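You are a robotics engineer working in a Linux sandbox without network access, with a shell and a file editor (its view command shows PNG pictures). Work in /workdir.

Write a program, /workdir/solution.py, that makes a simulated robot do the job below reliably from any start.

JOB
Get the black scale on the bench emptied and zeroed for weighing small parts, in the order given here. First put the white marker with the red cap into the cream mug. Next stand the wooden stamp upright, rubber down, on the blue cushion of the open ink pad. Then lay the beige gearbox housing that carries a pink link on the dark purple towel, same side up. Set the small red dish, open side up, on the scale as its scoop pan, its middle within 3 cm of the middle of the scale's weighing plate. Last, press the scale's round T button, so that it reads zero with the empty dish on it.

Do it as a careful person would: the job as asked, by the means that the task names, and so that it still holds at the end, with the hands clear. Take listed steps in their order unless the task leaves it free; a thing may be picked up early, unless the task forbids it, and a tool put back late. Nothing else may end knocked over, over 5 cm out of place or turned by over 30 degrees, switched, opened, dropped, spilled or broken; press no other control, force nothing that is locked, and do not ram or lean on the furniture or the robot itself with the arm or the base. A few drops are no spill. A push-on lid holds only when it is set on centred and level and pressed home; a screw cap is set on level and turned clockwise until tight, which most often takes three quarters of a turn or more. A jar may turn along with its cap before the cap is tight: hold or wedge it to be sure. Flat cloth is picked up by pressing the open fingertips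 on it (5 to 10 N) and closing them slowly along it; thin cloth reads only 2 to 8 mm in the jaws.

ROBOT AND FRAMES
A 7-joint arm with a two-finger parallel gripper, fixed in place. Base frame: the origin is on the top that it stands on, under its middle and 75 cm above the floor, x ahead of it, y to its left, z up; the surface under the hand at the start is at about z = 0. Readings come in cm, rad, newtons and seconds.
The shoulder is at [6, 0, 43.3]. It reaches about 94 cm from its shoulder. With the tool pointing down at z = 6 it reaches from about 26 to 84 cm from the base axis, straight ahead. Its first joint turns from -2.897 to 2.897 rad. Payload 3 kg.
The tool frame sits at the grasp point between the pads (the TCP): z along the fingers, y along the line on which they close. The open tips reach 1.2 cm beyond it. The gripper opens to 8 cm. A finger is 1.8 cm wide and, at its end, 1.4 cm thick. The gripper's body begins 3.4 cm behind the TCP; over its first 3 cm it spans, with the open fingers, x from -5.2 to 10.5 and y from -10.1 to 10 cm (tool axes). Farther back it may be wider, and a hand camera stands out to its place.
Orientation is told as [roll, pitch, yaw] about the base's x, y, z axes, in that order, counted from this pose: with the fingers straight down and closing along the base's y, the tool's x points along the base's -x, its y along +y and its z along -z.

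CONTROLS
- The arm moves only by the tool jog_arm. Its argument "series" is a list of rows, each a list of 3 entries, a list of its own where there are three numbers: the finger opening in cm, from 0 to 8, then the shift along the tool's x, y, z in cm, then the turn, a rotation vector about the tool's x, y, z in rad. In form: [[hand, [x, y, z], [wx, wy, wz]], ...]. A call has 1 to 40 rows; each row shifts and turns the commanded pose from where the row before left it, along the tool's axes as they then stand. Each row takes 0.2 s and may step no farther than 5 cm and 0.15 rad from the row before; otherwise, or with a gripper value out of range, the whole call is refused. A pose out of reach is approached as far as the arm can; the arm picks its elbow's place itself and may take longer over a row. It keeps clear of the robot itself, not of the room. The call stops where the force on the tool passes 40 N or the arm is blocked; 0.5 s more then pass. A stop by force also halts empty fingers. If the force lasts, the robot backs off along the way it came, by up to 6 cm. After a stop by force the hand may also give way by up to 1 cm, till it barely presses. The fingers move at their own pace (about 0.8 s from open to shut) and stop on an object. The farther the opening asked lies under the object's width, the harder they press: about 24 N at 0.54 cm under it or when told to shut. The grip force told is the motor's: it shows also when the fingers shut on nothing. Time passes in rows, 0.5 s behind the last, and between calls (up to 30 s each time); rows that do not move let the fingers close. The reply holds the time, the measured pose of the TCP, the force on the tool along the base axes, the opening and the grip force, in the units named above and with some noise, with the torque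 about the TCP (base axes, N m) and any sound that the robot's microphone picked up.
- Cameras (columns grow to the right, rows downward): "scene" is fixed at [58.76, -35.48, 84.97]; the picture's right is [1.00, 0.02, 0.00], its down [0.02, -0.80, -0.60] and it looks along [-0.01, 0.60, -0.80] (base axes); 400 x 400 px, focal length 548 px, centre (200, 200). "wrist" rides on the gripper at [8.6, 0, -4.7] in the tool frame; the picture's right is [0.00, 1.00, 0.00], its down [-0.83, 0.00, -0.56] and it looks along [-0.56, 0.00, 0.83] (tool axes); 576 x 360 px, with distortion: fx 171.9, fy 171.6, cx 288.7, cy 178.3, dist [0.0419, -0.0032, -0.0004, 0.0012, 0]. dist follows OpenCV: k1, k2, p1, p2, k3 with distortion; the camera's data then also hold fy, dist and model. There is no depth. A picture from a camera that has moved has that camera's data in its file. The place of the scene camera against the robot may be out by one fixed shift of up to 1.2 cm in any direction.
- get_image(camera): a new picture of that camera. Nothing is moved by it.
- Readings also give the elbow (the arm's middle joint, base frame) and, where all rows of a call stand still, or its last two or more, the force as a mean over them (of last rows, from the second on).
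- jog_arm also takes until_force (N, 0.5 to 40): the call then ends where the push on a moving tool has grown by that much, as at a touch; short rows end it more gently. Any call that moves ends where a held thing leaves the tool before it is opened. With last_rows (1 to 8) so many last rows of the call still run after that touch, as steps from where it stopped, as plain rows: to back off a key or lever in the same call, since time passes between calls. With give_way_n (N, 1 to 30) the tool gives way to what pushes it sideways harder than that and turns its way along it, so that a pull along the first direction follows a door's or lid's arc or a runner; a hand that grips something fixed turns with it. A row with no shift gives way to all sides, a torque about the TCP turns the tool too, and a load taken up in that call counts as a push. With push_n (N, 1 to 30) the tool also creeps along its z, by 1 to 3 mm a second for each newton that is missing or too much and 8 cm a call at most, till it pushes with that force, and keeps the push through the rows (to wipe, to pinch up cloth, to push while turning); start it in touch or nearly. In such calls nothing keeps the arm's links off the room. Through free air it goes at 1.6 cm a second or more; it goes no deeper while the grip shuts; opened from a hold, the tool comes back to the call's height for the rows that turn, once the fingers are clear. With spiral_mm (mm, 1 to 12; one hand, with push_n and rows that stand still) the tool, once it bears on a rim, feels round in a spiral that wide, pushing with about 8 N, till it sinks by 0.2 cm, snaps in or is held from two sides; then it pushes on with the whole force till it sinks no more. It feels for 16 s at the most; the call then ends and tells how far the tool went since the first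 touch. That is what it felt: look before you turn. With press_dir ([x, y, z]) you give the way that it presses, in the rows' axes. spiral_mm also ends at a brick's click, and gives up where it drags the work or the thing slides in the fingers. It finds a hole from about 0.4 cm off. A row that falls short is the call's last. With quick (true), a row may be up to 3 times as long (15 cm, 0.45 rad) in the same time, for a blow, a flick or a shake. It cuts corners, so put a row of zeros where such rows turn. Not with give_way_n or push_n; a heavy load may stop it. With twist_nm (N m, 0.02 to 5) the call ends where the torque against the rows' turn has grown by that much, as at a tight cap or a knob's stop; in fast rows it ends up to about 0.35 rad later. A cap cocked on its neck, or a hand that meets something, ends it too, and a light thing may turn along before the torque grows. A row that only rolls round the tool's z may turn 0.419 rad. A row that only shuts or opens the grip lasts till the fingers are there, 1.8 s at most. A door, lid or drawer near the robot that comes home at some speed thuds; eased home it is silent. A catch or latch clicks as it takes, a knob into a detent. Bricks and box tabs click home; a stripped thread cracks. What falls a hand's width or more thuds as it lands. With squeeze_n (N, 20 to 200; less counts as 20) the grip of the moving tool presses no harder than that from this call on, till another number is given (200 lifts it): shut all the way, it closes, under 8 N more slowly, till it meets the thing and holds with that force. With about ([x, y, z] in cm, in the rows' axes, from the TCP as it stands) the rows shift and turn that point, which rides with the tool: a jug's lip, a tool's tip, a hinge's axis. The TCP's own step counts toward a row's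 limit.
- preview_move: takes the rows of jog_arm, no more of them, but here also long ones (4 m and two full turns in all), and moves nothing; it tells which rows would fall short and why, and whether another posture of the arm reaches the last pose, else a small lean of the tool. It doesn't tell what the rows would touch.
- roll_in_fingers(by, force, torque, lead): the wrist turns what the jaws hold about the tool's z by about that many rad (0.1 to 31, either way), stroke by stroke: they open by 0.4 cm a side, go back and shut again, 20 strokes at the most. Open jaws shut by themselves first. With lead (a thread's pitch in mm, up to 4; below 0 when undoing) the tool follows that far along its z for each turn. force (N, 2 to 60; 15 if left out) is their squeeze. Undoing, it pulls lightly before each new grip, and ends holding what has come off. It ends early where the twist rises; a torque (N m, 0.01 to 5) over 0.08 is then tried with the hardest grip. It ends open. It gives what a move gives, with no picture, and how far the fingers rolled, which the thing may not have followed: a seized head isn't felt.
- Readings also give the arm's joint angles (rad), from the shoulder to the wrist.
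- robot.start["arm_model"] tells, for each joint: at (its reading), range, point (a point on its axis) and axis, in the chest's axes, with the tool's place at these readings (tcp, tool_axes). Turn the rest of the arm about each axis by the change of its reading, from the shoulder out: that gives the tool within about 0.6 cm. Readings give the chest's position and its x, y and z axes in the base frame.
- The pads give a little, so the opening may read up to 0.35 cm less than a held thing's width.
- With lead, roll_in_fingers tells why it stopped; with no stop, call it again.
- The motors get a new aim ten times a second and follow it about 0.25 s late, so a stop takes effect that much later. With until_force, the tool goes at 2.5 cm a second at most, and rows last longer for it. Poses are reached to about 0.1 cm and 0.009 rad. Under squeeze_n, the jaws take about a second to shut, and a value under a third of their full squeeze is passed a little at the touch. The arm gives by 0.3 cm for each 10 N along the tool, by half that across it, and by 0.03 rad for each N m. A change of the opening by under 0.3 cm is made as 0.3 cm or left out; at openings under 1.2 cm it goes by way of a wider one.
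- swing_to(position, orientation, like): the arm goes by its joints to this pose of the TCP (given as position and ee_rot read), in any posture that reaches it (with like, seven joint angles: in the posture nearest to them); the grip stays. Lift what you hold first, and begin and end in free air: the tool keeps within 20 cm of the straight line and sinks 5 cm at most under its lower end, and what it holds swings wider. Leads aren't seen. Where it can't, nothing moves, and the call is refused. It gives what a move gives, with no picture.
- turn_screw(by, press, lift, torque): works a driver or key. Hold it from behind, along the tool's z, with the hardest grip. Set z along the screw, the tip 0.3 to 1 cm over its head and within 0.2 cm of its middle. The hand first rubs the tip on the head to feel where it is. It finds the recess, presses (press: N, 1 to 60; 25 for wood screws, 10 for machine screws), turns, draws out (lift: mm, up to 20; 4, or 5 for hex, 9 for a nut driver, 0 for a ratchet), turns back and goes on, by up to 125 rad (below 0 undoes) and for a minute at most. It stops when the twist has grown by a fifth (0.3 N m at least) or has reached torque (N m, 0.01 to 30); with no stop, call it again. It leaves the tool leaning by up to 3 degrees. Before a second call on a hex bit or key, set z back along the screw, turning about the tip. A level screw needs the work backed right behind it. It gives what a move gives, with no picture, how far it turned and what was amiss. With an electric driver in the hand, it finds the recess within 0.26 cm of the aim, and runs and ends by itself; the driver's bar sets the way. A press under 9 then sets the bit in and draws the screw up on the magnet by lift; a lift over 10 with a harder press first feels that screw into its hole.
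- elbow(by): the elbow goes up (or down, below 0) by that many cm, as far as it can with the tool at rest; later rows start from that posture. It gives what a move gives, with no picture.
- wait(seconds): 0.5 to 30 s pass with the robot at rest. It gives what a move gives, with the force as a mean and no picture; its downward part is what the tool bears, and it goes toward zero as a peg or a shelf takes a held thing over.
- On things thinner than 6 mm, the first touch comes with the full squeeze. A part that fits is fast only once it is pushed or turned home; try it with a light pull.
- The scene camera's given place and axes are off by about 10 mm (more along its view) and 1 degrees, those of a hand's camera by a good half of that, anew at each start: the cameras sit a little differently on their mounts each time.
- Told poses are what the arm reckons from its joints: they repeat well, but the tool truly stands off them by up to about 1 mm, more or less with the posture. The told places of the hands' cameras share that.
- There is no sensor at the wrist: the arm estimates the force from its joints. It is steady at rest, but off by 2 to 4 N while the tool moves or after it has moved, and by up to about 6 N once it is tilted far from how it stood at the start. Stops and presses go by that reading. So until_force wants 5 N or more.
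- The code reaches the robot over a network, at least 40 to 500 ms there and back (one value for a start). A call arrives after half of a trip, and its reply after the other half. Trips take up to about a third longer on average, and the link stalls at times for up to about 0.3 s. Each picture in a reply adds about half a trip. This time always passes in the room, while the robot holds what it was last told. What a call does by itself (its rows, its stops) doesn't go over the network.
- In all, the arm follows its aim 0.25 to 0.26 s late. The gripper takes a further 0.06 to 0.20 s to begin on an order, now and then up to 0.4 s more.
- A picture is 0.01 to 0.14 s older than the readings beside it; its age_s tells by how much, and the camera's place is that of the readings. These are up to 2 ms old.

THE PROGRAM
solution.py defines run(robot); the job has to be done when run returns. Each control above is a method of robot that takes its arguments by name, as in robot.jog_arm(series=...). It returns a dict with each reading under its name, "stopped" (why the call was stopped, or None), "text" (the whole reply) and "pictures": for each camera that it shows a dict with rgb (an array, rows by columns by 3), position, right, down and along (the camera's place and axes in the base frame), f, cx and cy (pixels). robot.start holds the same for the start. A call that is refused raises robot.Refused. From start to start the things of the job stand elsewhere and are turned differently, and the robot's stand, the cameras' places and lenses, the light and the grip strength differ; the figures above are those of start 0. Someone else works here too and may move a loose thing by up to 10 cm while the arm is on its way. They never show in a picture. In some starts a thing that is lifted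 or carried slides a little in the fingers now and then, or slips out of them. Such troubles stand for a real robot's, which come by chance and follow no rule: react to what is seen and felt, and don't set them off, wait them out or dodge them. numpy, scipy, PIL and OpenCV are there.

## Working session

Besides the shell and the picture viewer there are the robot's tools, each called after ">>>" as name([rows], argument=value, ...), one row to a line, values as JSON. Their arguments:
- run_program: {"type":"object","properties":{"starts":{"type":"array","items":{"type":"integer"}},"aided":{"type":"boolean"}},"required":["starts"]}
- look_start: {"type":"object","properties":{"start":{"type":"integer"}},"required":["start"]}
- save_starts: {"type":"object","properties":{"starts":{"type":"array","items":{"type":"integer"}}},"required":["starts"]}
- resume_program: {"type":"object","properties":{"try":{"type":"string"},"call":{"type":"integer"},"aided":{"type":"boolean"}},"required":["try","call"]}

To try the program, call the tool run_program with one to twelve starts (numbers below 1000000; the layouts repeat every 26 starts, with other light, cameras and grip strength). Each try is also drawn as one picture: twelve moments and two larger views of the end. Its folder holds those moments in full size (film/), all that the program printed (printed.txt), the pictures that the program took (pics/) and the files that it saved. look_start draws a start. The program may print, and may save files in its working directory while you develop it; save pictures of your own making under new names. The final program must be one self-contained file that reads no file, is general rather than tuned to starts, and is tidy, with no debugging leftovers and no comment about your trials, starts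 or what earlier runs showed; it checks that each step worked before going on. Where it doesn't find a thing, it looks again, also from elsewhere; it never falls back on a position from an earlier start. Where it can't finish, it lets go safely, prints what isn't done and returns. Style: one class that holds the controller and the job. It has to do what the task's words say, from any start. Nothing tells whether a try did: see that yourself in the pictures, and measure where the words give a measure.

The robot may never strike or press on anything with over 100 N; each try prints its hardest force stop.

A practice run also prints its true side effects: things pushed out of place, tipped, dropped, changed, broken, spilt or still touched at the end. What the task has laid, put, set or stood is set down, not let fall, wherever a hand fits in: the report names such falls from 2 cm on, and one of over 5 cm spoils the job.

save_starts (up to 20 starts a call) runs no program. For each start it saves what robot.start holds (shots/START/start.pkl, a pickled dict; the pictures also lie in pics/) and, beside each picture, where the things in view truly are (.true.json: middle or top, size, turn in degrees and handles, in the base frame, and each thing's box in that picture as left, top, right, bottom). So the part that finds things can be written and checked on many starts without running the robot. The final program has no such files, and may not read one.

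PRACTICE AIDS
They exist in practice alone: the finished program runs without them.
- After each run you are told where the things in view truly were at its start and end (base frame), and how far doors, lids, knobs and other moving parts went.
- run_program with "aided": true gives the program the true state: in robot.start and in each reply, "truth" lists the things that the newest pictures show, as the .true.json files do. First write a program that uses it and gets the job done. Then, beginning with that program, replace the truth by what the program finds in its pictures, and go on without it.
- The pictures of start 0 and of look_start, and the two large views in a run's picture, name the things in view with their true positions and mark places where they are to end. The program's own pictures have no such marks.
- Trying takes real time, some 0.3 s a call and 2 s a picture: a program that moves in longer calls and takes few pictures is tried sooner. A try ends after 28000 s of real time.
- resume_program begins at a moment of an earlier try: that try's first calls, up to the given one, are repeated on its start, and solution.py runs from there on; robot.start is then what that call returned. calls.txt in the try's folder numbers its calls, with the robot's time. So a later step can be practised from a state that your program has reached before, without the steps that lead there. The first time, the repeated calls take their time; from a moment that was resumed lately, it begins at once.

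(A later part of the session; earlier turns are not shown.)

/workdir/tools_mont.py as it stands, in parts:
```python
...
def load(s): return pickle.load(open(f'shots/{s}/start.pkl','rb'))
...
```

View /workdir/tmp/m0.png

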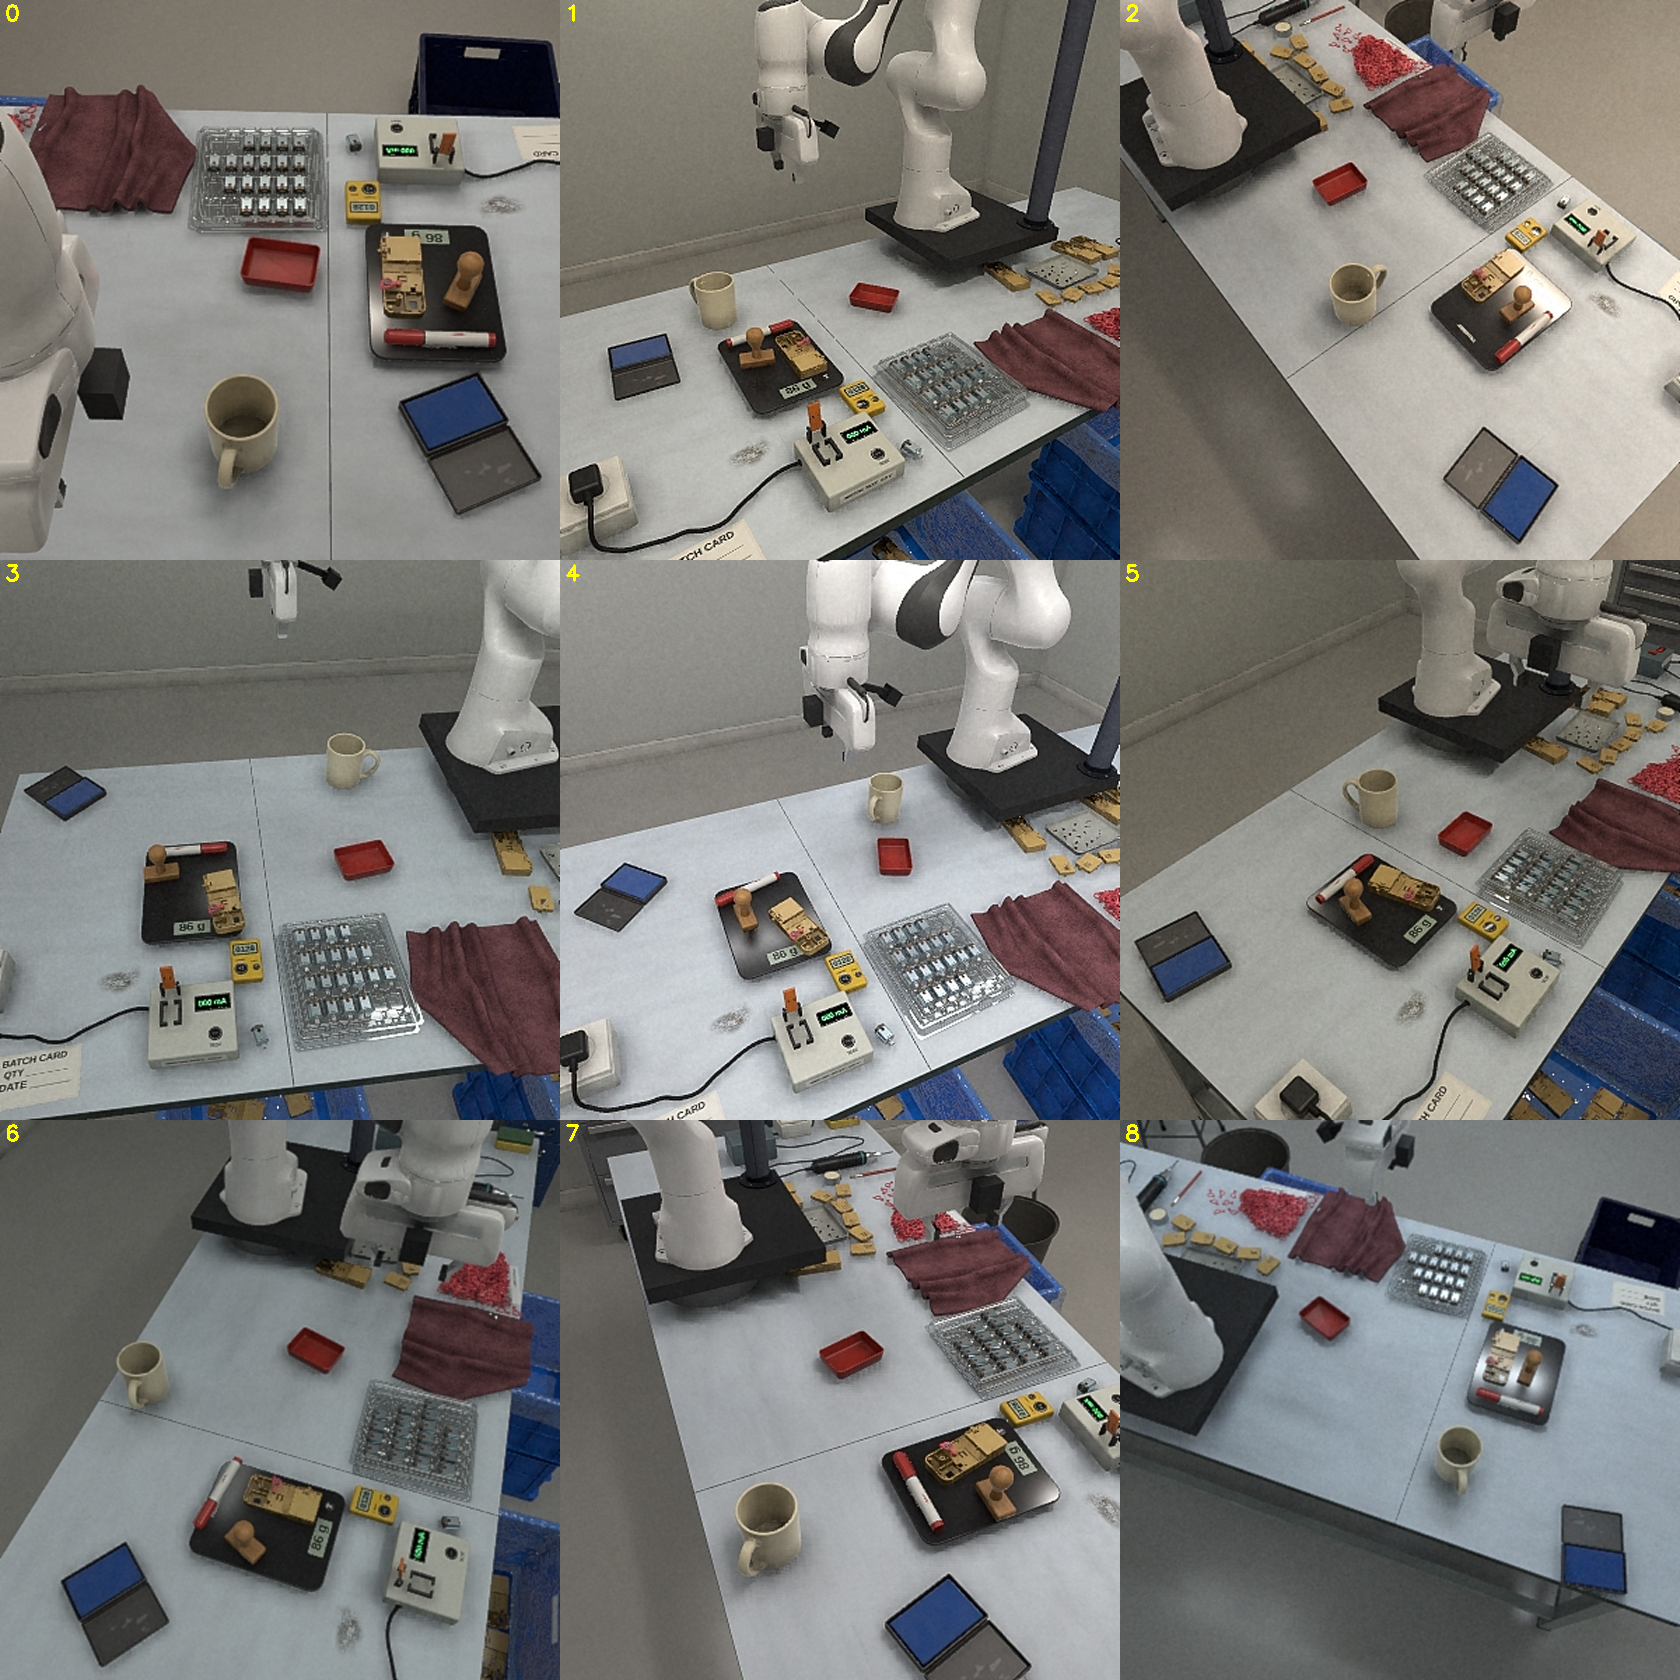

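View /workdir/tmp/m1.png

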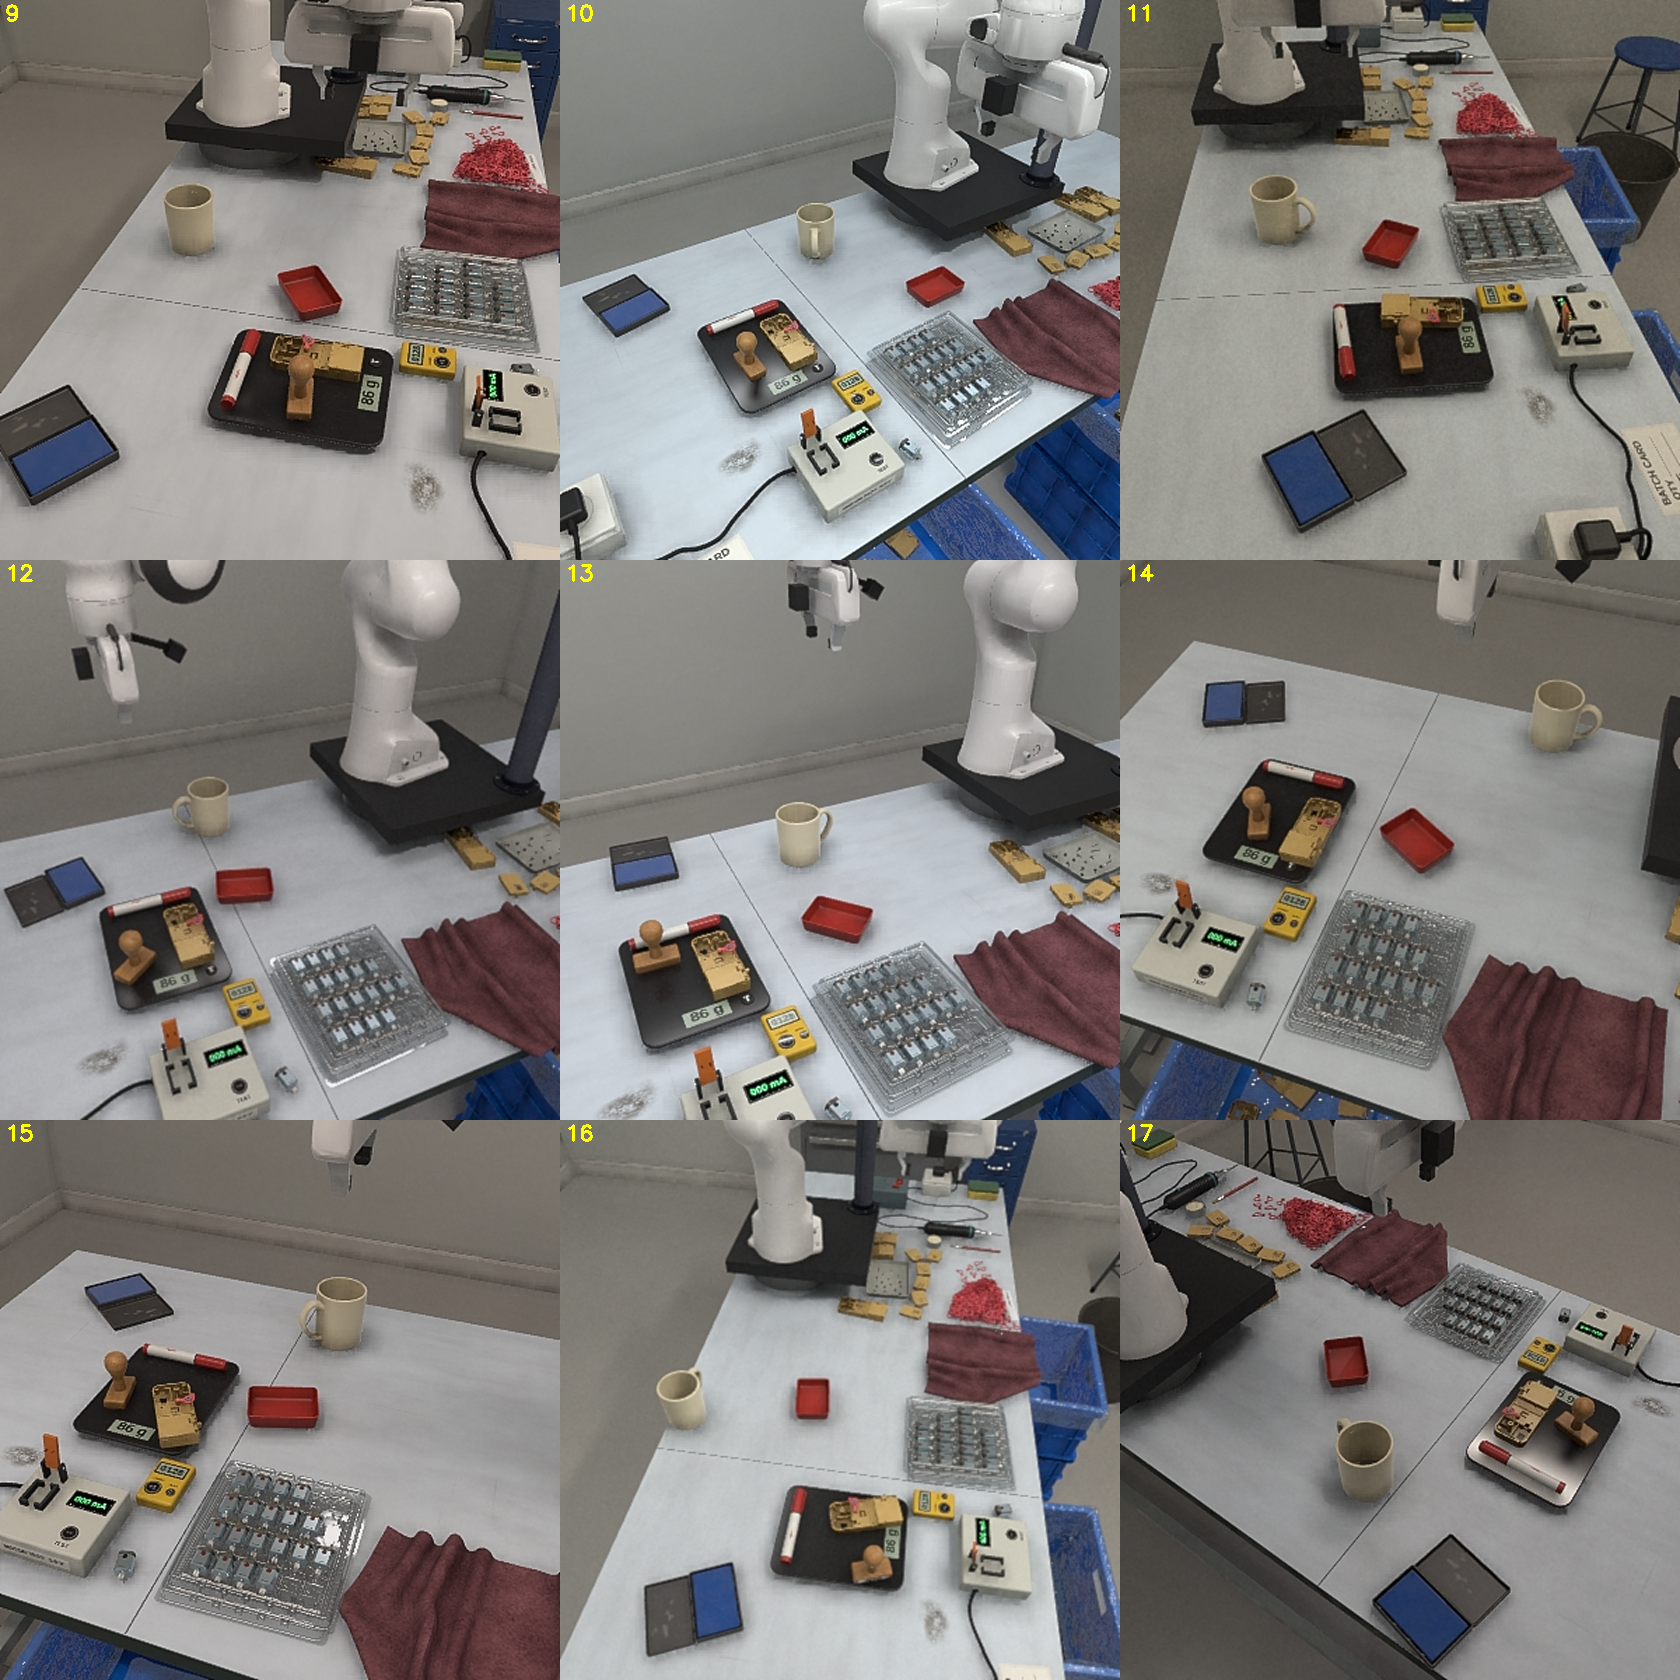

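View /workdir/tmp/m2.png

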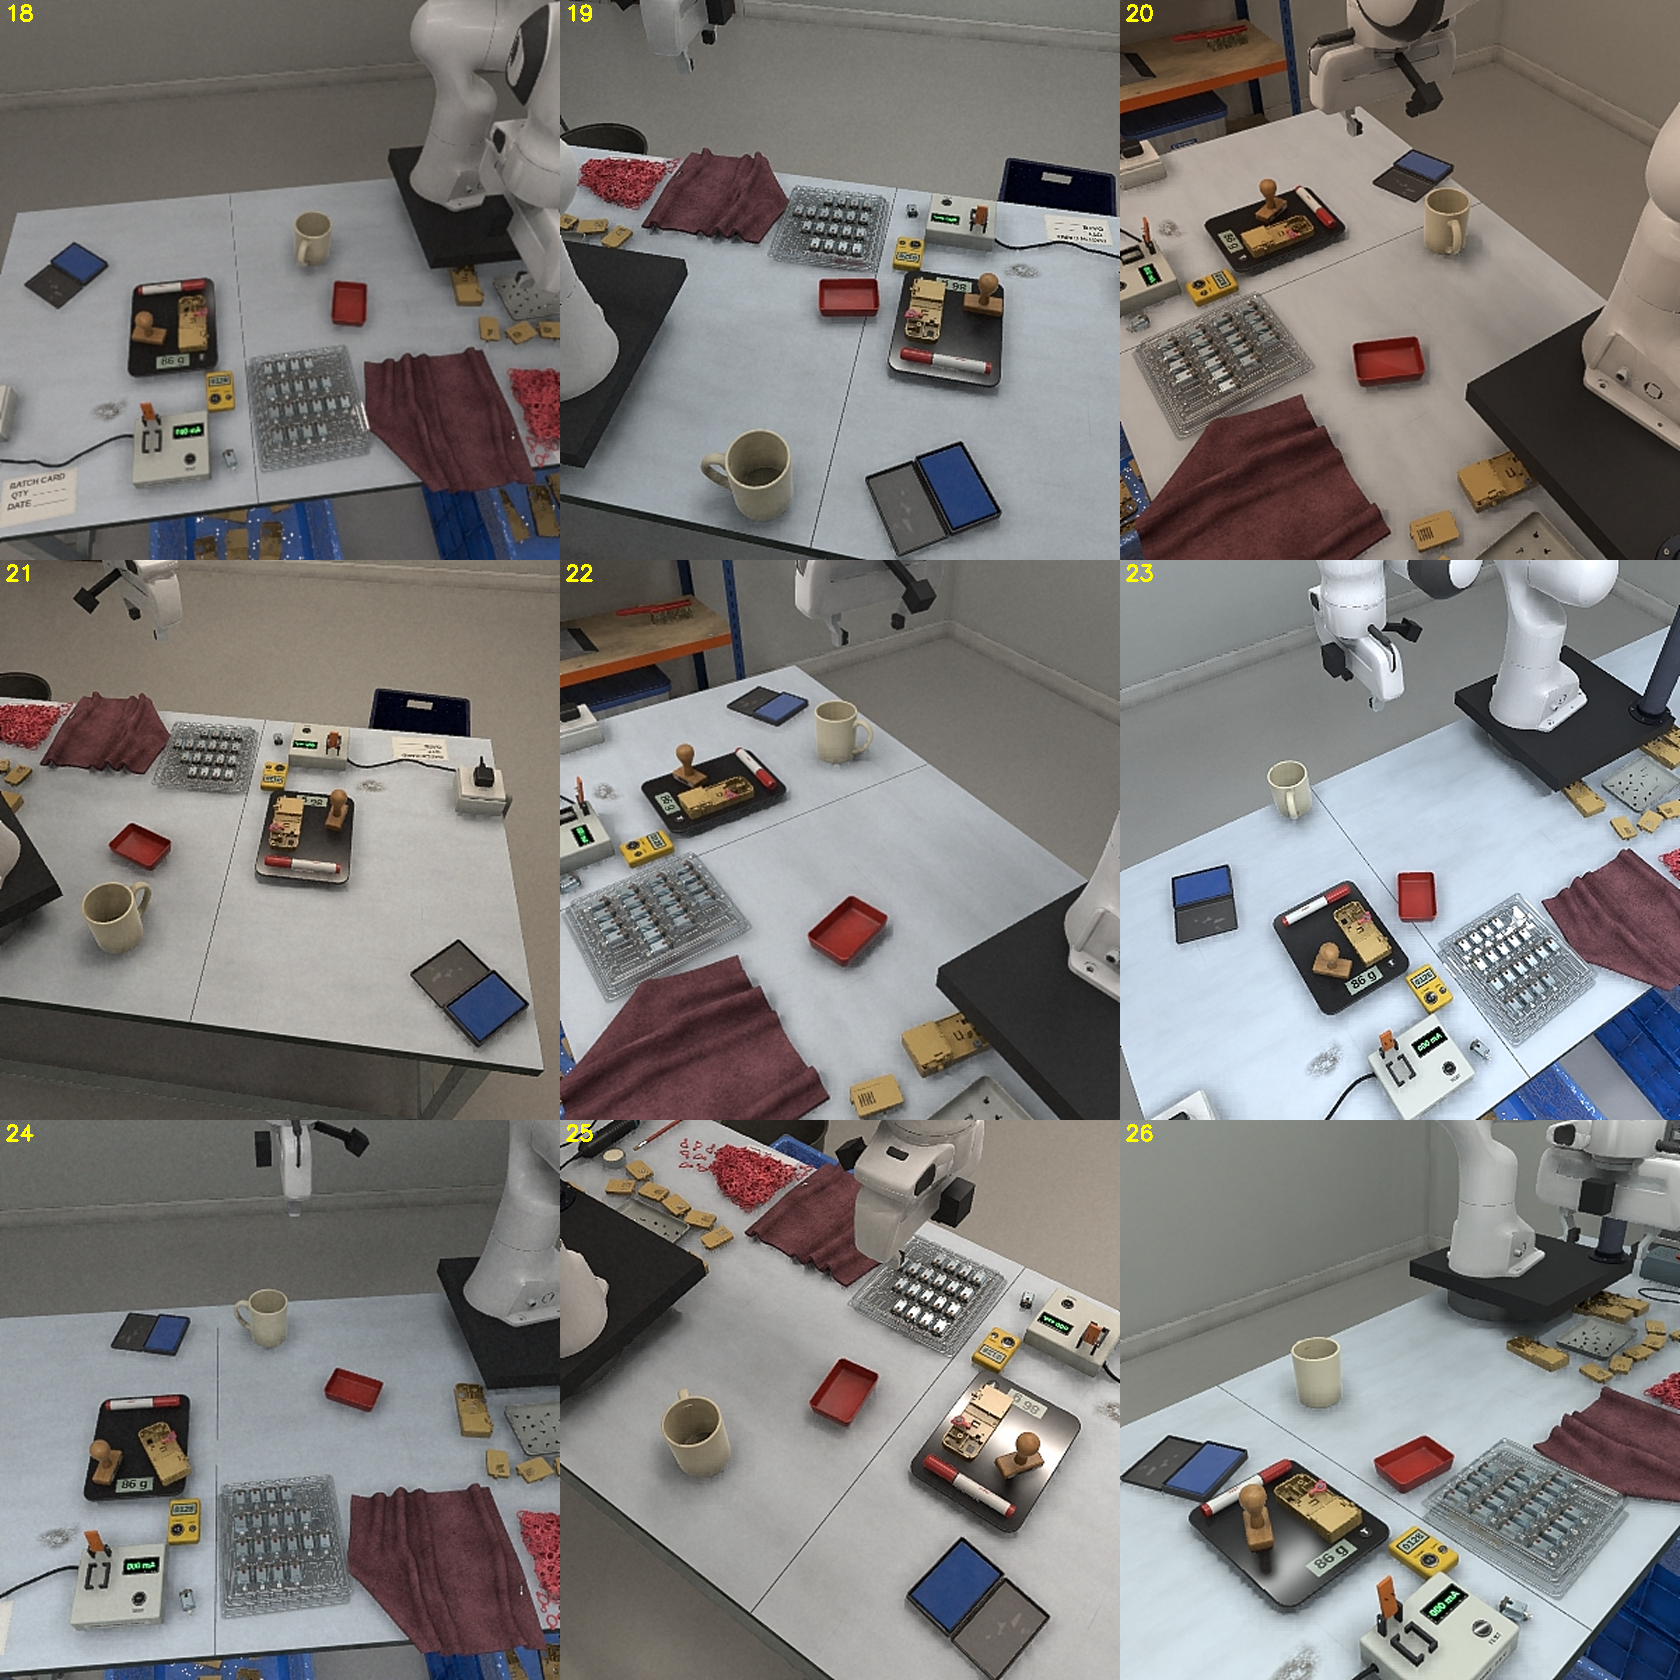

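```bash
cd /workdir; cat > tab.py <<'E'
import json,pickle,numpy as np
def truth(s):
    T={}
    for c in ['wrist','scene']:
        for t in json.load(open(f'shots/{s}/pics/000_{c}.true.json'))['things']: T[t['name']]=t
    return T
if __name__=='__main__':
  names=set()
  for s in range(40):
    T=truth(s); d=pickle.load(open(f'shots/{s}/start.pkl','rb'))
    names|=set(T)
    def f(n):
        t=T.get(n)
        if not t: return '-'
        p=t.get('centre',t.get('top'))
        return '%5.1f %5.1f %4.1f %4d'%(*p,t.get('yaw',0))
    print(s,'|'.join(f(n) for n in ['marker pen','rubber stamp','housing with a loose link','parts scale pan','mug','ink pad','reject dish']),T['microfibre towel']['centre'], T['parts scale tare button']['centre'] if 'parts scale tare button' in T else None)
  print(names)
  for s in range(40):
    d=pickle.load(open(f'shots/{s}/start.pkl','rb')); T=truth(s)
    w=d['pictures']['wrist'];c=d['pictures']['scene']
    print(s,d['position'],d['ee_rot'],d['chest position'],d['chest axes'][0],w['f'],w['rgb'].shape,np.round(w['position']-d['position'],1),w['along'],c['f'],c['position'])
  for n in names:
    print(n,set(str(truth(s)[n].get('size')) for s in range(40) if n in truth(s)))
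E
python3 tab.py
```

```text
0  77.0  16.2  2.7  180| 80.7  23.7  5.7   62| 72.8  25.4  2.9  180| 77.0  22.7  1.8  180| 53.1   0.7  4.8 -102| 78.0   6.7  1.4 -156| 57.0  27.8  1.3   -8 [30.1, 49.8, 0.9] [71.5, 33.1, 1.9]
1  57.0  16.2  2.7  180| 60.5  23.3  5.7  -16| 52.8  25.4  2.9  180| 57.0  22.7  1.8  180| 62.4   2.3  4.8  -62| 78.5   8.5  1.4   -4| 29.4  14.5  1.3  -51 [10.1, 49.8, 0.9] [51.5, 33.1, 1.9]
2  74.1  22.7  2.7  -88| 69.5  25.6  5.7   86| 61.7  26.8  3.0 -179| 67.0  22.7  1.8  180| 49.9   5.4  4.8   93| 92.5   3.2  1.4  100| 25.0  18.5  1.3   85 [20.1, 49.8, 0.9] [61.5, 33.1, 1.9]
3  67.0  16.2  2.7  180| 72.3  21.2  5.7    5| 61.7  29.0  3.1    8| 67.0  22.7  1.8  180| 31.9  -3.9  4.8  162| 91.3  -3.4  1.4 -136| 34.9  21.2  1.3    9 [20.1, 49.8, 0.9] None
4  68.9  16.0  2.7   12| 71.2  22.8  5.7  -88| 63.2  29.0  3.1   17| 67.0  22.7  1.8  180| 33.3   3.1  4.8   35| 89.4   4.0  1.4  -47| 37.3  17.6  1.3   66 [20.1, 49.8, 0.9] None
5  57.0  16.2  2.7  180| 61.2  22.3  5.7   73| 52.4  25.9  2.9   14| 57.0  22.7  1.8  180| 39.0   5.8  4.8  -67| 85.6   9.1  1.4  167| 32.6  25.1  1.3 -179 [10.1, 49.8, 0.9] [51.5, 33.1, 1.9]
6  70.1  15.0  2.7   -8| 77.0  22.3  5.7 -113| 67.8  25.4  2.9  180| 72.0  22.7  1.8  180| 55.1  -5.8  4.8   11| 88.6   3.6  1.4  -37| 35.3  21.7  1.3 -107 [25.1, 49.8, 0.9] [66.5, 33.1, 1.9]
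7  67.0  16.2  2.7  180| 72.5  25.5  5.7  180| 63.6  25.4  2.9 -168| 67.0  22.7  1.8  180| 67.6  -6.6  4.8  -43| 84.5  10.3  1.4  -75| 35.9  18.3  1.3  -77 [20.1, 49.8, 0.9] [61.5, 33.1, 1.9]
8  67.0  16.2  2.7  180| 69.0  24.1  5.7  -95| 62.8  25.4  2.9  180| 67.0  22.7  1.8  180| 61.2  -1.3  4.8  -67| 88.8 -10.1  1.4   10| 23.9  23.1  1.3  159 [20.1, 49.8, 0.9] [61.5, 33.1, 1.9]
9  67.0  16.2  2.7  180| 70.7  24.7  5.7 -172| 62.8  25.4  2.9  180| 67.0  22.7  1.8  180| 36.3  -0.6  4.8 -174| 84.4  -0.8  1.4  140| 48.3  21.6  1.3 -147 [20.1, 49.8, 0.9] [61.5, 33.1, 1.9]
10  57.0  16.2  2.7  180| 60.8  27.2  5.7  -87| 52.8  25.4  2.9  180| 57.0  22.7  1.8  180| 34.6   3.4  4.8   58| 73.0   2.0  1.4 -169| 21.1  26.6  1.3 -179 [10.1, 49.8, 0.9] [51.5, 33.1, 1.9]
11  71.9  14.9  2.7    4| 75.3  24.0  5.7 -178| 67.4  26.8  3.0   -7| 72.0  22.7  1.8  180| 43.4   6.1  4.8   65| 92.2   9.9  1.4   26| 49.1  23.9  1.3  152 [25.1, 49.8, 0.9] None
12  57.0  16.2  2.7 -180| 61.8  28.9  5.7   39| 52.7  25.4  2.9  180| 57.0  22.7  1.8  180| 42.4  -4.1  4.8    4| 71.8   5.1  0.8  -76| 40.6  16.7  1.3  -16 [10.1, 49.8, 0.9] [51.5, 33.1, 1.9]
13  77.0  16.2  2.7  180| 80.8  20.9  5.7   -3| 72.8  25.4  2.9  180| 77.0  22.7  1.8  180| 48.9   1.3  4.8 -169| 77.8  -5.1  1.4  175| 53.1  22.8  1.3  -49 [30.1, 49.8, 0.9] [71.5, 33.1, 1.9]
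14  67.0  16.2  2.7  180| 69.2  27.4  5.7  113| 60.8  26.4  3.0 -178| 67.0  22.7  1.8  180| 29.7  -8.2  4.8  179| 89.0   2.4  1.4  116| 46.0  22.3  1.3  148 [20.1, 49.8, 0.9] [61.5, 33.1, 1.9]
15  72.0  16.2  2.7 -180| 76.8  27.3  5.7  103| 67.4  28.5  2.9 -148| 72.0  22.7  1.8  180| 53.5   0.4  4.8   48| 92.7  -1.0  1.4   51| 54.6  20.9  1.3 -161 [25.1, 49.8, 0.9] None
16  77.0  16.2  2.7  180| 83.0  30.1  5.7  109| 73.0  27.9  3.0 -164| 77.0  22.7  1.8  180| 53.2 -10.4  4.8  172| 90.8   6.3  1.4 -156| 47.4  14.2  1.3 -171 [30.1, 49.8, 0.9] None
17  67.0  16.2  2.7  180| 70.7  26.9  5.7  167| 62.8  25.4  2.9  180| 67.0  22.7  1.8  180| 47.4   3.3  4.8  158| 66.9  -9.7  1.4  -12| 31.9  19.2  1.3  134 [20.1, 49.8, 0.9] [61.5, 33.1, 1.9]
18  67.0  16.2  2.7  180| 71.3  27.3  5.7  -18| 62.8  25.4  2.9  180| 67.0  22.7  1.8  180| 37.4  10.0  4.8   61| 87.8   5.2  1.4  -42| 31.3  24.1  1.3   76 [20.1, 49.8, 0.9] [61.5, 33.1, 1.9]
19  57.0  16.2  2.7  180| 62.0  28.7  5.7  179| 52.8  25.4  2.9  180| 57.0  22.7  1.8  180| 34.1  -8.7  4.8 -175| 60.5  -2.7  1.4  122| 40.1  26.8  1.3   12 [10.1, 49.8, 0.9] None
20  67.0  16.2  2.7  180| 70.3  23.4  5.7  -62| 62.8  25.4  2.9  180| 67.0  22.7  1.8  180| 45.8   0.5  4.8  158| 69.1 -10.8  1.4   20| 28.9  24.2  1.3 -115 [20.1, 49.8, 0.9] [61.5, 33.1, 1.9]
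21  51.8 -28.9  2.7  135| 64.2 -23.8  5.7 -146| 55.3 -19.3  2.9  135| 56.4 -24.3  1.8  135| 21.2 -20.4  4.8   11| 57.6 -66.1  1.4   -3| 31.0  -6.8  1.3  113 [42.4, 28.1, 0.9] [59.8, -13.0, 1.9]
22  72.0  16.2  2.7 -180| 75.8  27.2  5.7 -161| 67.7  25.4  2.9  180| 72.0  22.7  1.8  180| 69.6  -2.0  4.8 -147| 91.6   0.0  1.4  -68| 31.1  22.9  1.3  -72 [25.1, 49.8, 0.9] [66.5, 33.1, 1.9]
23  67.0  16.2  2.7  180| 70.4  28.5  5.7  -45| 62.8  25.4  2.9  180| 67.0  22.7  1.8  180| 59.5  -9.2  4.8   68| 83.2  -0.7  1.4  -16| 50.3  24.1  1.3   58 [20.1, 49.8, 0.9] [61.5, 33.1, 1.9]
24  77.0  16.2  2.7  180| 81.6  29.8  5.7 -104| 72.1  27.3  3.0 -154| 77.0  22.7  1.8  180| 54.1  -3.5  4.8  -18| 74.4  -4.5  1.4 -105| 37.2  15.1  1.3  -29 [30.1, 49.8, 0.9] None
25  67.0  16.2  2.7  180| 70.9  23.2  5.7   56| 62.8  25.4  2.9  180| 67.0  22.7  1.8  180| 31.9   0.1  4.8  148| 72.5   3.8  1.4  -99| 44.0  19.1  1.3   97 [20.1, 49.8, 0.9] [61.5, 33.1, 1.9]
26  77.0  16.2  2.7  180| 80.7  23.7  5.7   62| 72.8  25.4  2.9  180| 77.0  22.7  1.8  180| 53.1   0.7  4.8 -102| 78.0   6.7  1.4 -156| 57.0  27.8  1.3   -8 [30.1, 49.8, 0.9] [71.5, 33.1, 1.9]
27  57.0  16.2  2.7  180| 60.5  23.3  5.7  -16| 52.8  25.4  2.9  180| 57.0  22.7  1.8  180| 62.4   2.3  4.8  -62| 78.5   8.5  1.4   -4| 29.4  14.5  1.3  -51 [10.1, 49.8, 0.9] [51.5, 33.1, 1.9]
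28  74.1  22.7  2.7  -88| 69.5  25.6  5.7   86| 61.7  26.8  3.0 -179| 67.0  22.7  1.8  180| 49.9   5.4  4.8   93| 92.5   3.2  1.4  100| 25.0  18.5  1.3   85 [20.1, 49.8, 0.9] None
29  67.0  16.2  2.7 -180| 72.3  21.2  5.7    5| 61.6  29.0  3.1    8| 67.0  22.7  1.8  180| 31.9  -3.9  4.8  162| 91.3  -3.4  1.4 -136| 34.9  21.2  1.3    9 [20.1, 49.8, 0.9] None
30  68.9  16.0  2.7   12| 71.2  22.8  5.7  -88| 63.2  29.0  3.1   17| 67.0  22.7  1.8  180| 33.3   3.1  4.8   35| 89.4   4.0  1.4  -47| 37.3  17.6  1.3   66 [20.1, 49.8, 0.9] None
31  57.0  16.2  2.7  180| 61.2  22.3  5.7   73| 52.4  25.9  2.9   14| 57.0  22.7  1.8  180| 39.0   5.8  4.8  -67| 85.6   9.1  1.4  167| 32.6  25.1  1.3 -179 [10.1, 49.8, 0.9] [51.5, 33.1, 1.9]
32  70.1  15.0  2.7   -8| 77.0  22.3  5.7 -113| 67.8  25.4  2.9  180| 72.0  22.7  1.8  180| 55.1  -5.8  4.8   11| 88.6   3.6  1.4  -37| 35.3  21.7  1.3 -107 [25.1, 49.8, 0.9] [66.5, 33.1, 1.9]
33  67.0  16.2  2.7  180| 72.5  25.5  5.7  180| 63.6  25.4  2.9 -168| 67.0  22.7  1.8  180| 67.6  -6.6  4.8  -43| 84.5  10.3  1.4  -75| 35.9  18.3  1.3  -77 [20.1, 49.8, 0.9] [61.5, 33.1, 1.9]
34  67.0  16.2  2.7  180| 69.0  24.1  5.7  -95| 62.8  25.4  2.9  180| 67.0  22.7  1.8  180| 61.2  -1.3  4.8  -67| 88.8 -10.1  1.4   10| 23.9  23.1  1.3  159 [20.1, 49.8, 0.9] [61.5, 33.1, 1.9]
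35  67.0  16.2  2.7 -180| 70.7  24.7  5.7 -172| 62.7  25.4  2.9  180| 67.0  22.7  1.8  180| 36.3  -0.6  4.8 -174| 84.4  -0.8  1.4  140| 48.3  21.6  1.3 -147 [20.1, 49.8, 0.9] None
36  57.0  16.2  2.7 -180| 60.8  27.2  5.7  -87| 52.7  25.4  2.9  180| 57.0  22.7  1.8  180| 34.6   3.4  4.8   58| 73.7  -1.5  0.8 -169| 21.1  26.6  1.3 -179 [10.1, 49.8, 0.9] [51.5, 33.1, 1.9]
37  71.9  14.9  2.7    4| 75.3  24.0  5.7 -178| 67.4  26.8  3.0   -7| 72.0  22.7  1.8  180| 43.4   6.1  4.8   65| 92.2   9.9  1.4   26| 49.1  23.9  1.3  152 [25.1, 49.8, 0.9] None
38  57.0  16.2  2.7  180| 61.8  28.9  5.7   39| 52.8  25.4  2.9  180| 57.0  22.7  1.8  180| 42.4  -4.1  4.8    4| 68.3   4.2  1.4  -76| 40.6  16.7  1.3  -16 [10.1, 49.8, 0.9] [51.5, 33.1, 1.9]
39  77.0  16.2  2.7  180| 80.8  20.9  5.7   -3| 72.8  25.4  2.9  180| 77.0  22.7  1.8  180| 48.9   1.3  4.8 -169| 77.8  -5.1  1.4  175| 53.1  22.8  1.3  -49 [30.1, 49.8, 0.9] [71.5, 33.1, 1.9]
{'parts scale pan', 'screw tray', 'crank link', 'housing with a loose link', 'microfibre towel', 'parts scale tare button', 'reject dish', 'rubber stamp', 'ink pad', 'marker pen', 'bare housing', 'blister tray', 'mug', 'motor cover', 'toy motor', 'parts scale'}
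0 [42.81, -11.97, 34.19] [0.0, 0.0, 0.0] [0.0, 0.01, 43.3] [1.0, -0.0004, 0.0] 171.9 (360, 576, 3) [-8.7  0.1  4.8] [ 0.562   0.001  -0.8271] 548.3 [ 58.76 -35.48  84.97]
1 [44.86, 5.93, 30.73] [0.0, 0.0, -0.002] [0.0, 0.0, 43.3] [1.0, -0.0004, 0.0] 171.9 (360, 576, 3) [-8.5  0.1  4.8] [ 5.608e-01 -7.000e-04 -8.280e-01] 356.9 [81.87 91.82 60.59]
2 [38.33, 40.37, 32.75] [0.0, 0.0, -0.001] [-0.01, 0.0, 43.31] [1.0, -0.0004, 0.0] 171.9 (360, 576, 3) [-8.5  0.1  4.8] [ 0.5614 -0.0009 -0.8275] 387.0 [ 89.73 -20.15  90.21]
3 [47.48, -9.99, 34.57] [0.0, 0.0, 0.0] [0.02, 0.0, 43.29] [1.0, -0.0004, 0.0] 171.9 (360, 576, 3) [-8.6 -0.1  4.8] [ 0.5633  0.0016 -0.8262] 387.1 [60.26 87.96 78.35]
4 [51.38, 18.95, 32.81] [0.0, 0.0, 0.0] [0.01, 0.01, 43.32] [1.0, -0.0004, 0.0] 171.9 (360, 576, 3) [-8.5 -0.2  4.8] [ 0.5622  0.0017 -0.827 ] 358.4 [80.74 85.91 74.48]
5 [37.25, 39.6, 39.71] [0.0, 0.001, -0.002] [0.01, 0.01, 43.3] [1.0, -0.0004, 0.0] 171.9 (360, 576, 3) [-8.7  0.1  4.9] [ 0.5621 -0.0011 -0.8271] 417.3 [106.13  70.91  79.79]
6 [43.12, 35.67, 34.25] [0.0, 0.0, 0.0] [0.0, 0.0, 43.29] [1.0, -0.0004, 0.0] 171.9 (360, 576, 3) [-8.5  0.2  4.9] [ 5.620e-01 -4.000e-04 -8.272e-01] 389.4 [104.61  37.12  86.48]
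7 [46.69, 30.85, 30.59] [0.0, 0.0, 0.002] [-0.01, -0.0, 43.29] [1.0, -0.0004, 0.0] 171.9 (360, 576, 3) [-8.7 -0.2  4.9] [ 5.619e-01  1.000e-04 -8.272e-01] 432.2 [110.99  -8.31  77.37]
8 [33.94, 32.9, 33.31] [0.0, 0.0, 0.0] [0.01, -0.0, 43.28] [1.0, -0.0004, 0.0] 171.9 (360, 576, 3) [-8.7  0.1  4.8] [ 5.618e-01  4.000e-04 -8.272e-01] 372.6 [ 61.72 -37.49  96.05]
9 [46.12, 27.29, 32.9] [0.0, 0.0, 0.0] [0.01, 0.0, 43.29] [1.0, -0.0004, 0.0] 171.9 (360, 576, 3) [-8.4  0.   4.8] [ 0.5626 -0.0013 -0.8268] 492.6 [128.67  35.32  66.91]
10 [26.15, 41.51, 38.94] [0.0, 0.0, 0.0] [-0.01, -0.01, 43.3] [1.0, -0.0004, 0.0] 171.9 (360, 576, 3) [-8.4 -0.1  4.9] [ 0.5625 -0.0013 -0.8268] 379.8 [80.25 84.57 69.67]
11 [46.75, 12.93, 34.7] [0.0, 0.0, 0.0] [-0.01, 0.02, 43.3] [1.0, -0.0004, 0.0] 171.9 (360, 576, 3) [-8.7  0.1  4.8] [ 5.632e-01  3.000e-04 -8.264e-01] 443.1 [133.57  15.34  70.19]
12 [55.38, 3.95, 32.95] [0.0, 0.002, 0.0] [-0.01, -0.01, 43.29] [1.0, 0.0, 0.0] 171.9 (360, 576, 3) [-8.7  0.1  4.8] [ 5.615e-01 -7.000e-04 -8.275e-01] 404.9 [62.51 88.31 69.21]
13 [42.84, -3.9, 38.57] [0.0, 0.0, 0.0] [0.01, 0.01, 43.3] [1.0, -0.0004, 0.0] 171.9 (360, 576, 3) [-8.6 -0.1  4.8] [ 5.622e-01 -5.000e-04 -8.270e-01] 430.1 [85.66 89.05 63.67]
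14 [41.0, 18.69, 39.16] [0.0, 0.0, 0.0] [-0.02, -0.01, 43.3] [1.0, -0.0004, 0.0] 171.9 (360, 576, 3) [-8.7  0.1  4.9] [ 0.5621  0.0009 -0.827 ] 485.5 [27.07 84.71 80.45]
15 [46.79, 24.45, 38.11] [0.0, 0.0, 0.002] [-0.01, -0.0, 43.3] [1.0, 0.0, 0.0] 171.9 (360, 576, 3) [-8.7  0.1  4.8] [ 0.5632  0.001  -0.8263] 491.6 [30.34 95.45 65.01]
16 [20.98, 32.67, 39.32] [0.0, 0.0, -0.002] [0.0, -0.01, 43.3] [1.0, -0.0004, 0.0] 171.9 (360, 576, 3) [-8.7 -0.2  4.9] [ 0.5625 -0.0024 -0.8267] 372.1 [118.57  28.56  86.04]
17 [44.6, 19.16, 38.28] [0.0, 0.0, 0.0] [-0.01, -0.0, 43.3] [1.0, -0.0004, 0.0] 171.9 (360, 576, 3) [-8.5  0.   4.8] [ 5.632e-01  1.000e-04 -8.263e-01] 421.0 [ 80.96 -33.79  74.59]
18 [18.48, 44.57, 39.12] [0.0, 0.0, 0.0] [0.01, 0.01, 43.3] [1.0, -0.0004, 0.0] 171.9 (360, 576, 3) [-8.7  0.   4.8] [ 0.5619 -0.0009 -0.8271] 373.7 [51.83 84.43 88.49]
19 [15.52, 37.01, 37.52] [-0.002, -0.001, 0.0] [-0.0, 0.0, 43.29] [1.0, -0.0004, 0.0] 171.9 (360, 576, 3) [-8.6  0.1  4.8] [ 0.5643 -0.0019 -0.8256] 447.0 [ 53.77 -43.38  79.77]
20 [44.07, 14.92, 31.7] [0.002, -0.002, -0.002] [-0.0, 0.0, 43.3] [1.0, -0.0004, 0.0] 171.9 (360, 576, 3) [-8.4  0.1  4.8] [ 5.631e-01  1.000e-04 -8.264e-01] 429.8 [-17.35  54.5   71.18]
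21 [47.49, 9.86, 33.29] [0.0, 0.0, 0.0] [-0.0, -0.0, 43.3] [1.0, 0.0, 0.0] 171.9 (360, 576, 3) [-8.7 -0.   4.8] [ 0.5623 -0.0013 -0.8269] 407.0 [ 11.3  -78.15  82.23]
22 [47.75, 8.46, 35.35] [0.0, 0.002, 0.002] [-0.02, -0.0, 43.31] [1.0, 0.0, 0.0] 171.9 (360, 576, 3) [-8.7  0.1  4.9] [ 5.614e-01 -7.000e-04 -8.275e-01] 445.3 [-17.11  54.84  68.78]
23 [48.29, 4.75, 35.92] [0.0, 0.0, 0.0] [0.02, -0.01, 43.28] [1.0, -0.0004, 0.0] 171.9 (360, 576, 3) [-8.7 -0.1  4.8] [ 0.5625 -0.0013 -0.8269] 393.8 [82.27 69.94 89.38]
24 [48.29, 4.85, 37.11] [0.0, 0.0, 0.0] [-0.01, 0.02, 43.31] [1.0, -0.0004, 0.0] 171.9 (360, 576, 3) [-8.7 -0.   4.8] [ 0.5614  0.0012 -0.8276] 369.9 [55.85 78.83 77.18]
25 [49.42, 26.25, 30.66] [0.0, 0.0, 0.0] [-0.01, -0.0, 43.31] [1.0, -0.0004, 0.0] 171.9 (360, 576, 3) [-8.7  0.1  4.8] [ 5.609e-01 -7.000e-04 -8.279e-01] 460.6 [ 77.15 -24.15  82.81]
26 [33.78, 39.51, 31.04] [0.0, 0.0, 0.0] [0.01, 0.0, 43.3] [1.0, -0.0004, 0.0] 171.9 (360, 576, 3) [-8.7  0.1  4.8] [ 5.629e-01  6.000e-04 -8.265e-01] 442.1 [107.86  76.24  57.29]
27 [43.42, -15.0, 39.66] [0.0, 0.0, 0.0] [0.02, 0.0, 43.3] [1.0, -0.0004, 0.0] 171.9 (360, 576, 3) [-8.5  0.1  4.9] [ 0.5634 -0.0015 -0.8262] 354.2 [12.26 65.95 93.67]
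28 [43.01, 28.37, 33.17] [0.0, -0.002, -0.002] [-0.02, -0.0, 43.3] [1.0, -0.0004, 0.0] 171.9 (360, 576, 3) [-8.5  0.1  4.8] [ 0.5631 -0.0016 -0.8264] 408.2 [ 48.87 -32.6   92.93]
29 [41.18, 33.32, 41.19] [0.0, 0.0, 0.0] [0.01, 0.02, 43.31] [1.0, 0.0, 0.0] 171.9 (360, 576, 3) [-8.8 -0.1  4.9] [ 5.622e-01  6.000e-04 -8.271e-01] 390.2 [ 23.62 -51.46  71.23]
30 [43.92, -15.6, 37.53] [0.0, 0.0, 0.0] [0.01, -0.0, 43.28] [1.0, -0.0004, 0.0] 171.9 (360, 576, 3) [-8.5  0.2  4.8] [ 5.644e-01  3.000e-04 -8.255e-01] 368.0 [91.4  76.33 81.02]
31 [42.4, 7.12, 40.34] [0.0, 0.0, 0.0] [0.02, -0.02, 43.33] [1.0, -0.0004, 0.0] 171.9 (360, 576, 3) [-8.4 -0.1  4.8] [ 5.620e-01  3.000e-04 -8.271e-01] 445.8 [ 90.57 -42.02  73.67]
32 [44.56, -19.24, 34.58] [0.0, 0.0, -0.002] [-0.0, -0.01, 43.3] [1.0, -0.0004, 0.0] 171.9 (360, 576, 3) [-8.6 -0.1  4.8] [ 5.622e-01 -1.000e-04 -8.270e-01] 374.8 [40.49 81.35 77.41]
33 [42.62, -6.84, 38.96] [0.002, 0.002, 0.002] [-0.01, -0.0, 43.31] [1.0, -0.0004, 0.0] 171.9 (360, 576, 3) [-8.5  0.1  4.9] [ 0.562   0.003  -0.8272] 438.7 [109.35  63.23  71.49]
34 [48.86, 21.91, 35.32] [0.0, 0.0, 0.0] [-0.01, -0.0, 43.31] [1.0, -0.0004, 0.0] 171.9 (360, 576, 3) [-8.5 -0.1  4.8] [ 0.5624 -0.0009 -0.8269] 456.2 [-22.25  68.68  64.56]
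35 [25.05, 46.87, 40.58] [-0.002, 0.0, 0.0] [-0.0, 0.01, 43.3] [1.0, 0.0, 0.0] 171.9 (360, 576, 3) [-8.4  0.   4.8] [ 5.615e-01 -4.000e-04 -8.274e-01] 383.1 [114.93 -27.69  68.43]
36 [50.26, -8.45, 31.34] [0.0, 0.0, 0.0] [0.01, 0.02, 43.3] [1.0, 0.0, 0.0] 171.9 (360, 576, 3) [-8.4 -0.2  4.9] [ 0.561   0.001  -0.8278] 399.6 [-3.36 78.8  67.76]
37 [48.36, -3.12, 32.16] [0.0, 0.002, 0.002] [-0.0, 0.01, 43.29] [1.0, -0.0004, 0.0] 171.9 (360, 576, 3) [-8.5  0.1  4.8] [ 5.609e-01  6.000e-04 -8.279e-01] 418.4 [123.82  11.54  81.17]
38 [32.46, 25.56, 41.07] [-0.002, 0.002, 0.002] [-0.01, -0.01, 43.28] [1.0, -0.0004, 0.0] 171.9 (360, 576, 3) [-8.7 -0.1  4.9] [ 0.559  -0.0016 -0.8292] 466.3 [15.95 95.63 62.95]
39 [28.2, 40.73, 40.01] [0.0, 0.002, 0.0] [0.01, 0.01, 43.29] [1.0, -0.0004, 0.0] 171.9 (360, 576, 3) [-8.5 -0.1  4.8] [ 0.5603 -0.0011 -0.8283] 368.2 [105.84  -7.04  85.28]
parts scale pan {'[14.6, 14.0]'}
screw tray {'[15.0, 11.0, 1.6]'}
crank link {'[2.8, 1.9, 0.3]'}
housing with a loose link {'[5.7, 12.0, 2.2]'}
microfibre towel {'None'}
parts scale tare button {'None'}
reject dish {'[10.0, 7.0, 2.5]'}
rubber stamp {'[6.2, 3.2, 7.8]'}
ink pad {'[11.0, 14.4, 1.6]', '[9.6, 5.8]'}
marker pen {'[13.5, 2.0, 1.8]'}
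bare housing {'[5.7, 12.0, 2.2]'}
blister tray {'[19.0, 20.4, 1.4]'}
mug {'[11.6, 7.8, 9.5]'}
motor cover {'[5.6, 3.7, 1.2]'}
toy motor {'[2.0, 3.7, 1.5]'}
parts scale {'[17.0, 22.0, 1.8]'}
```

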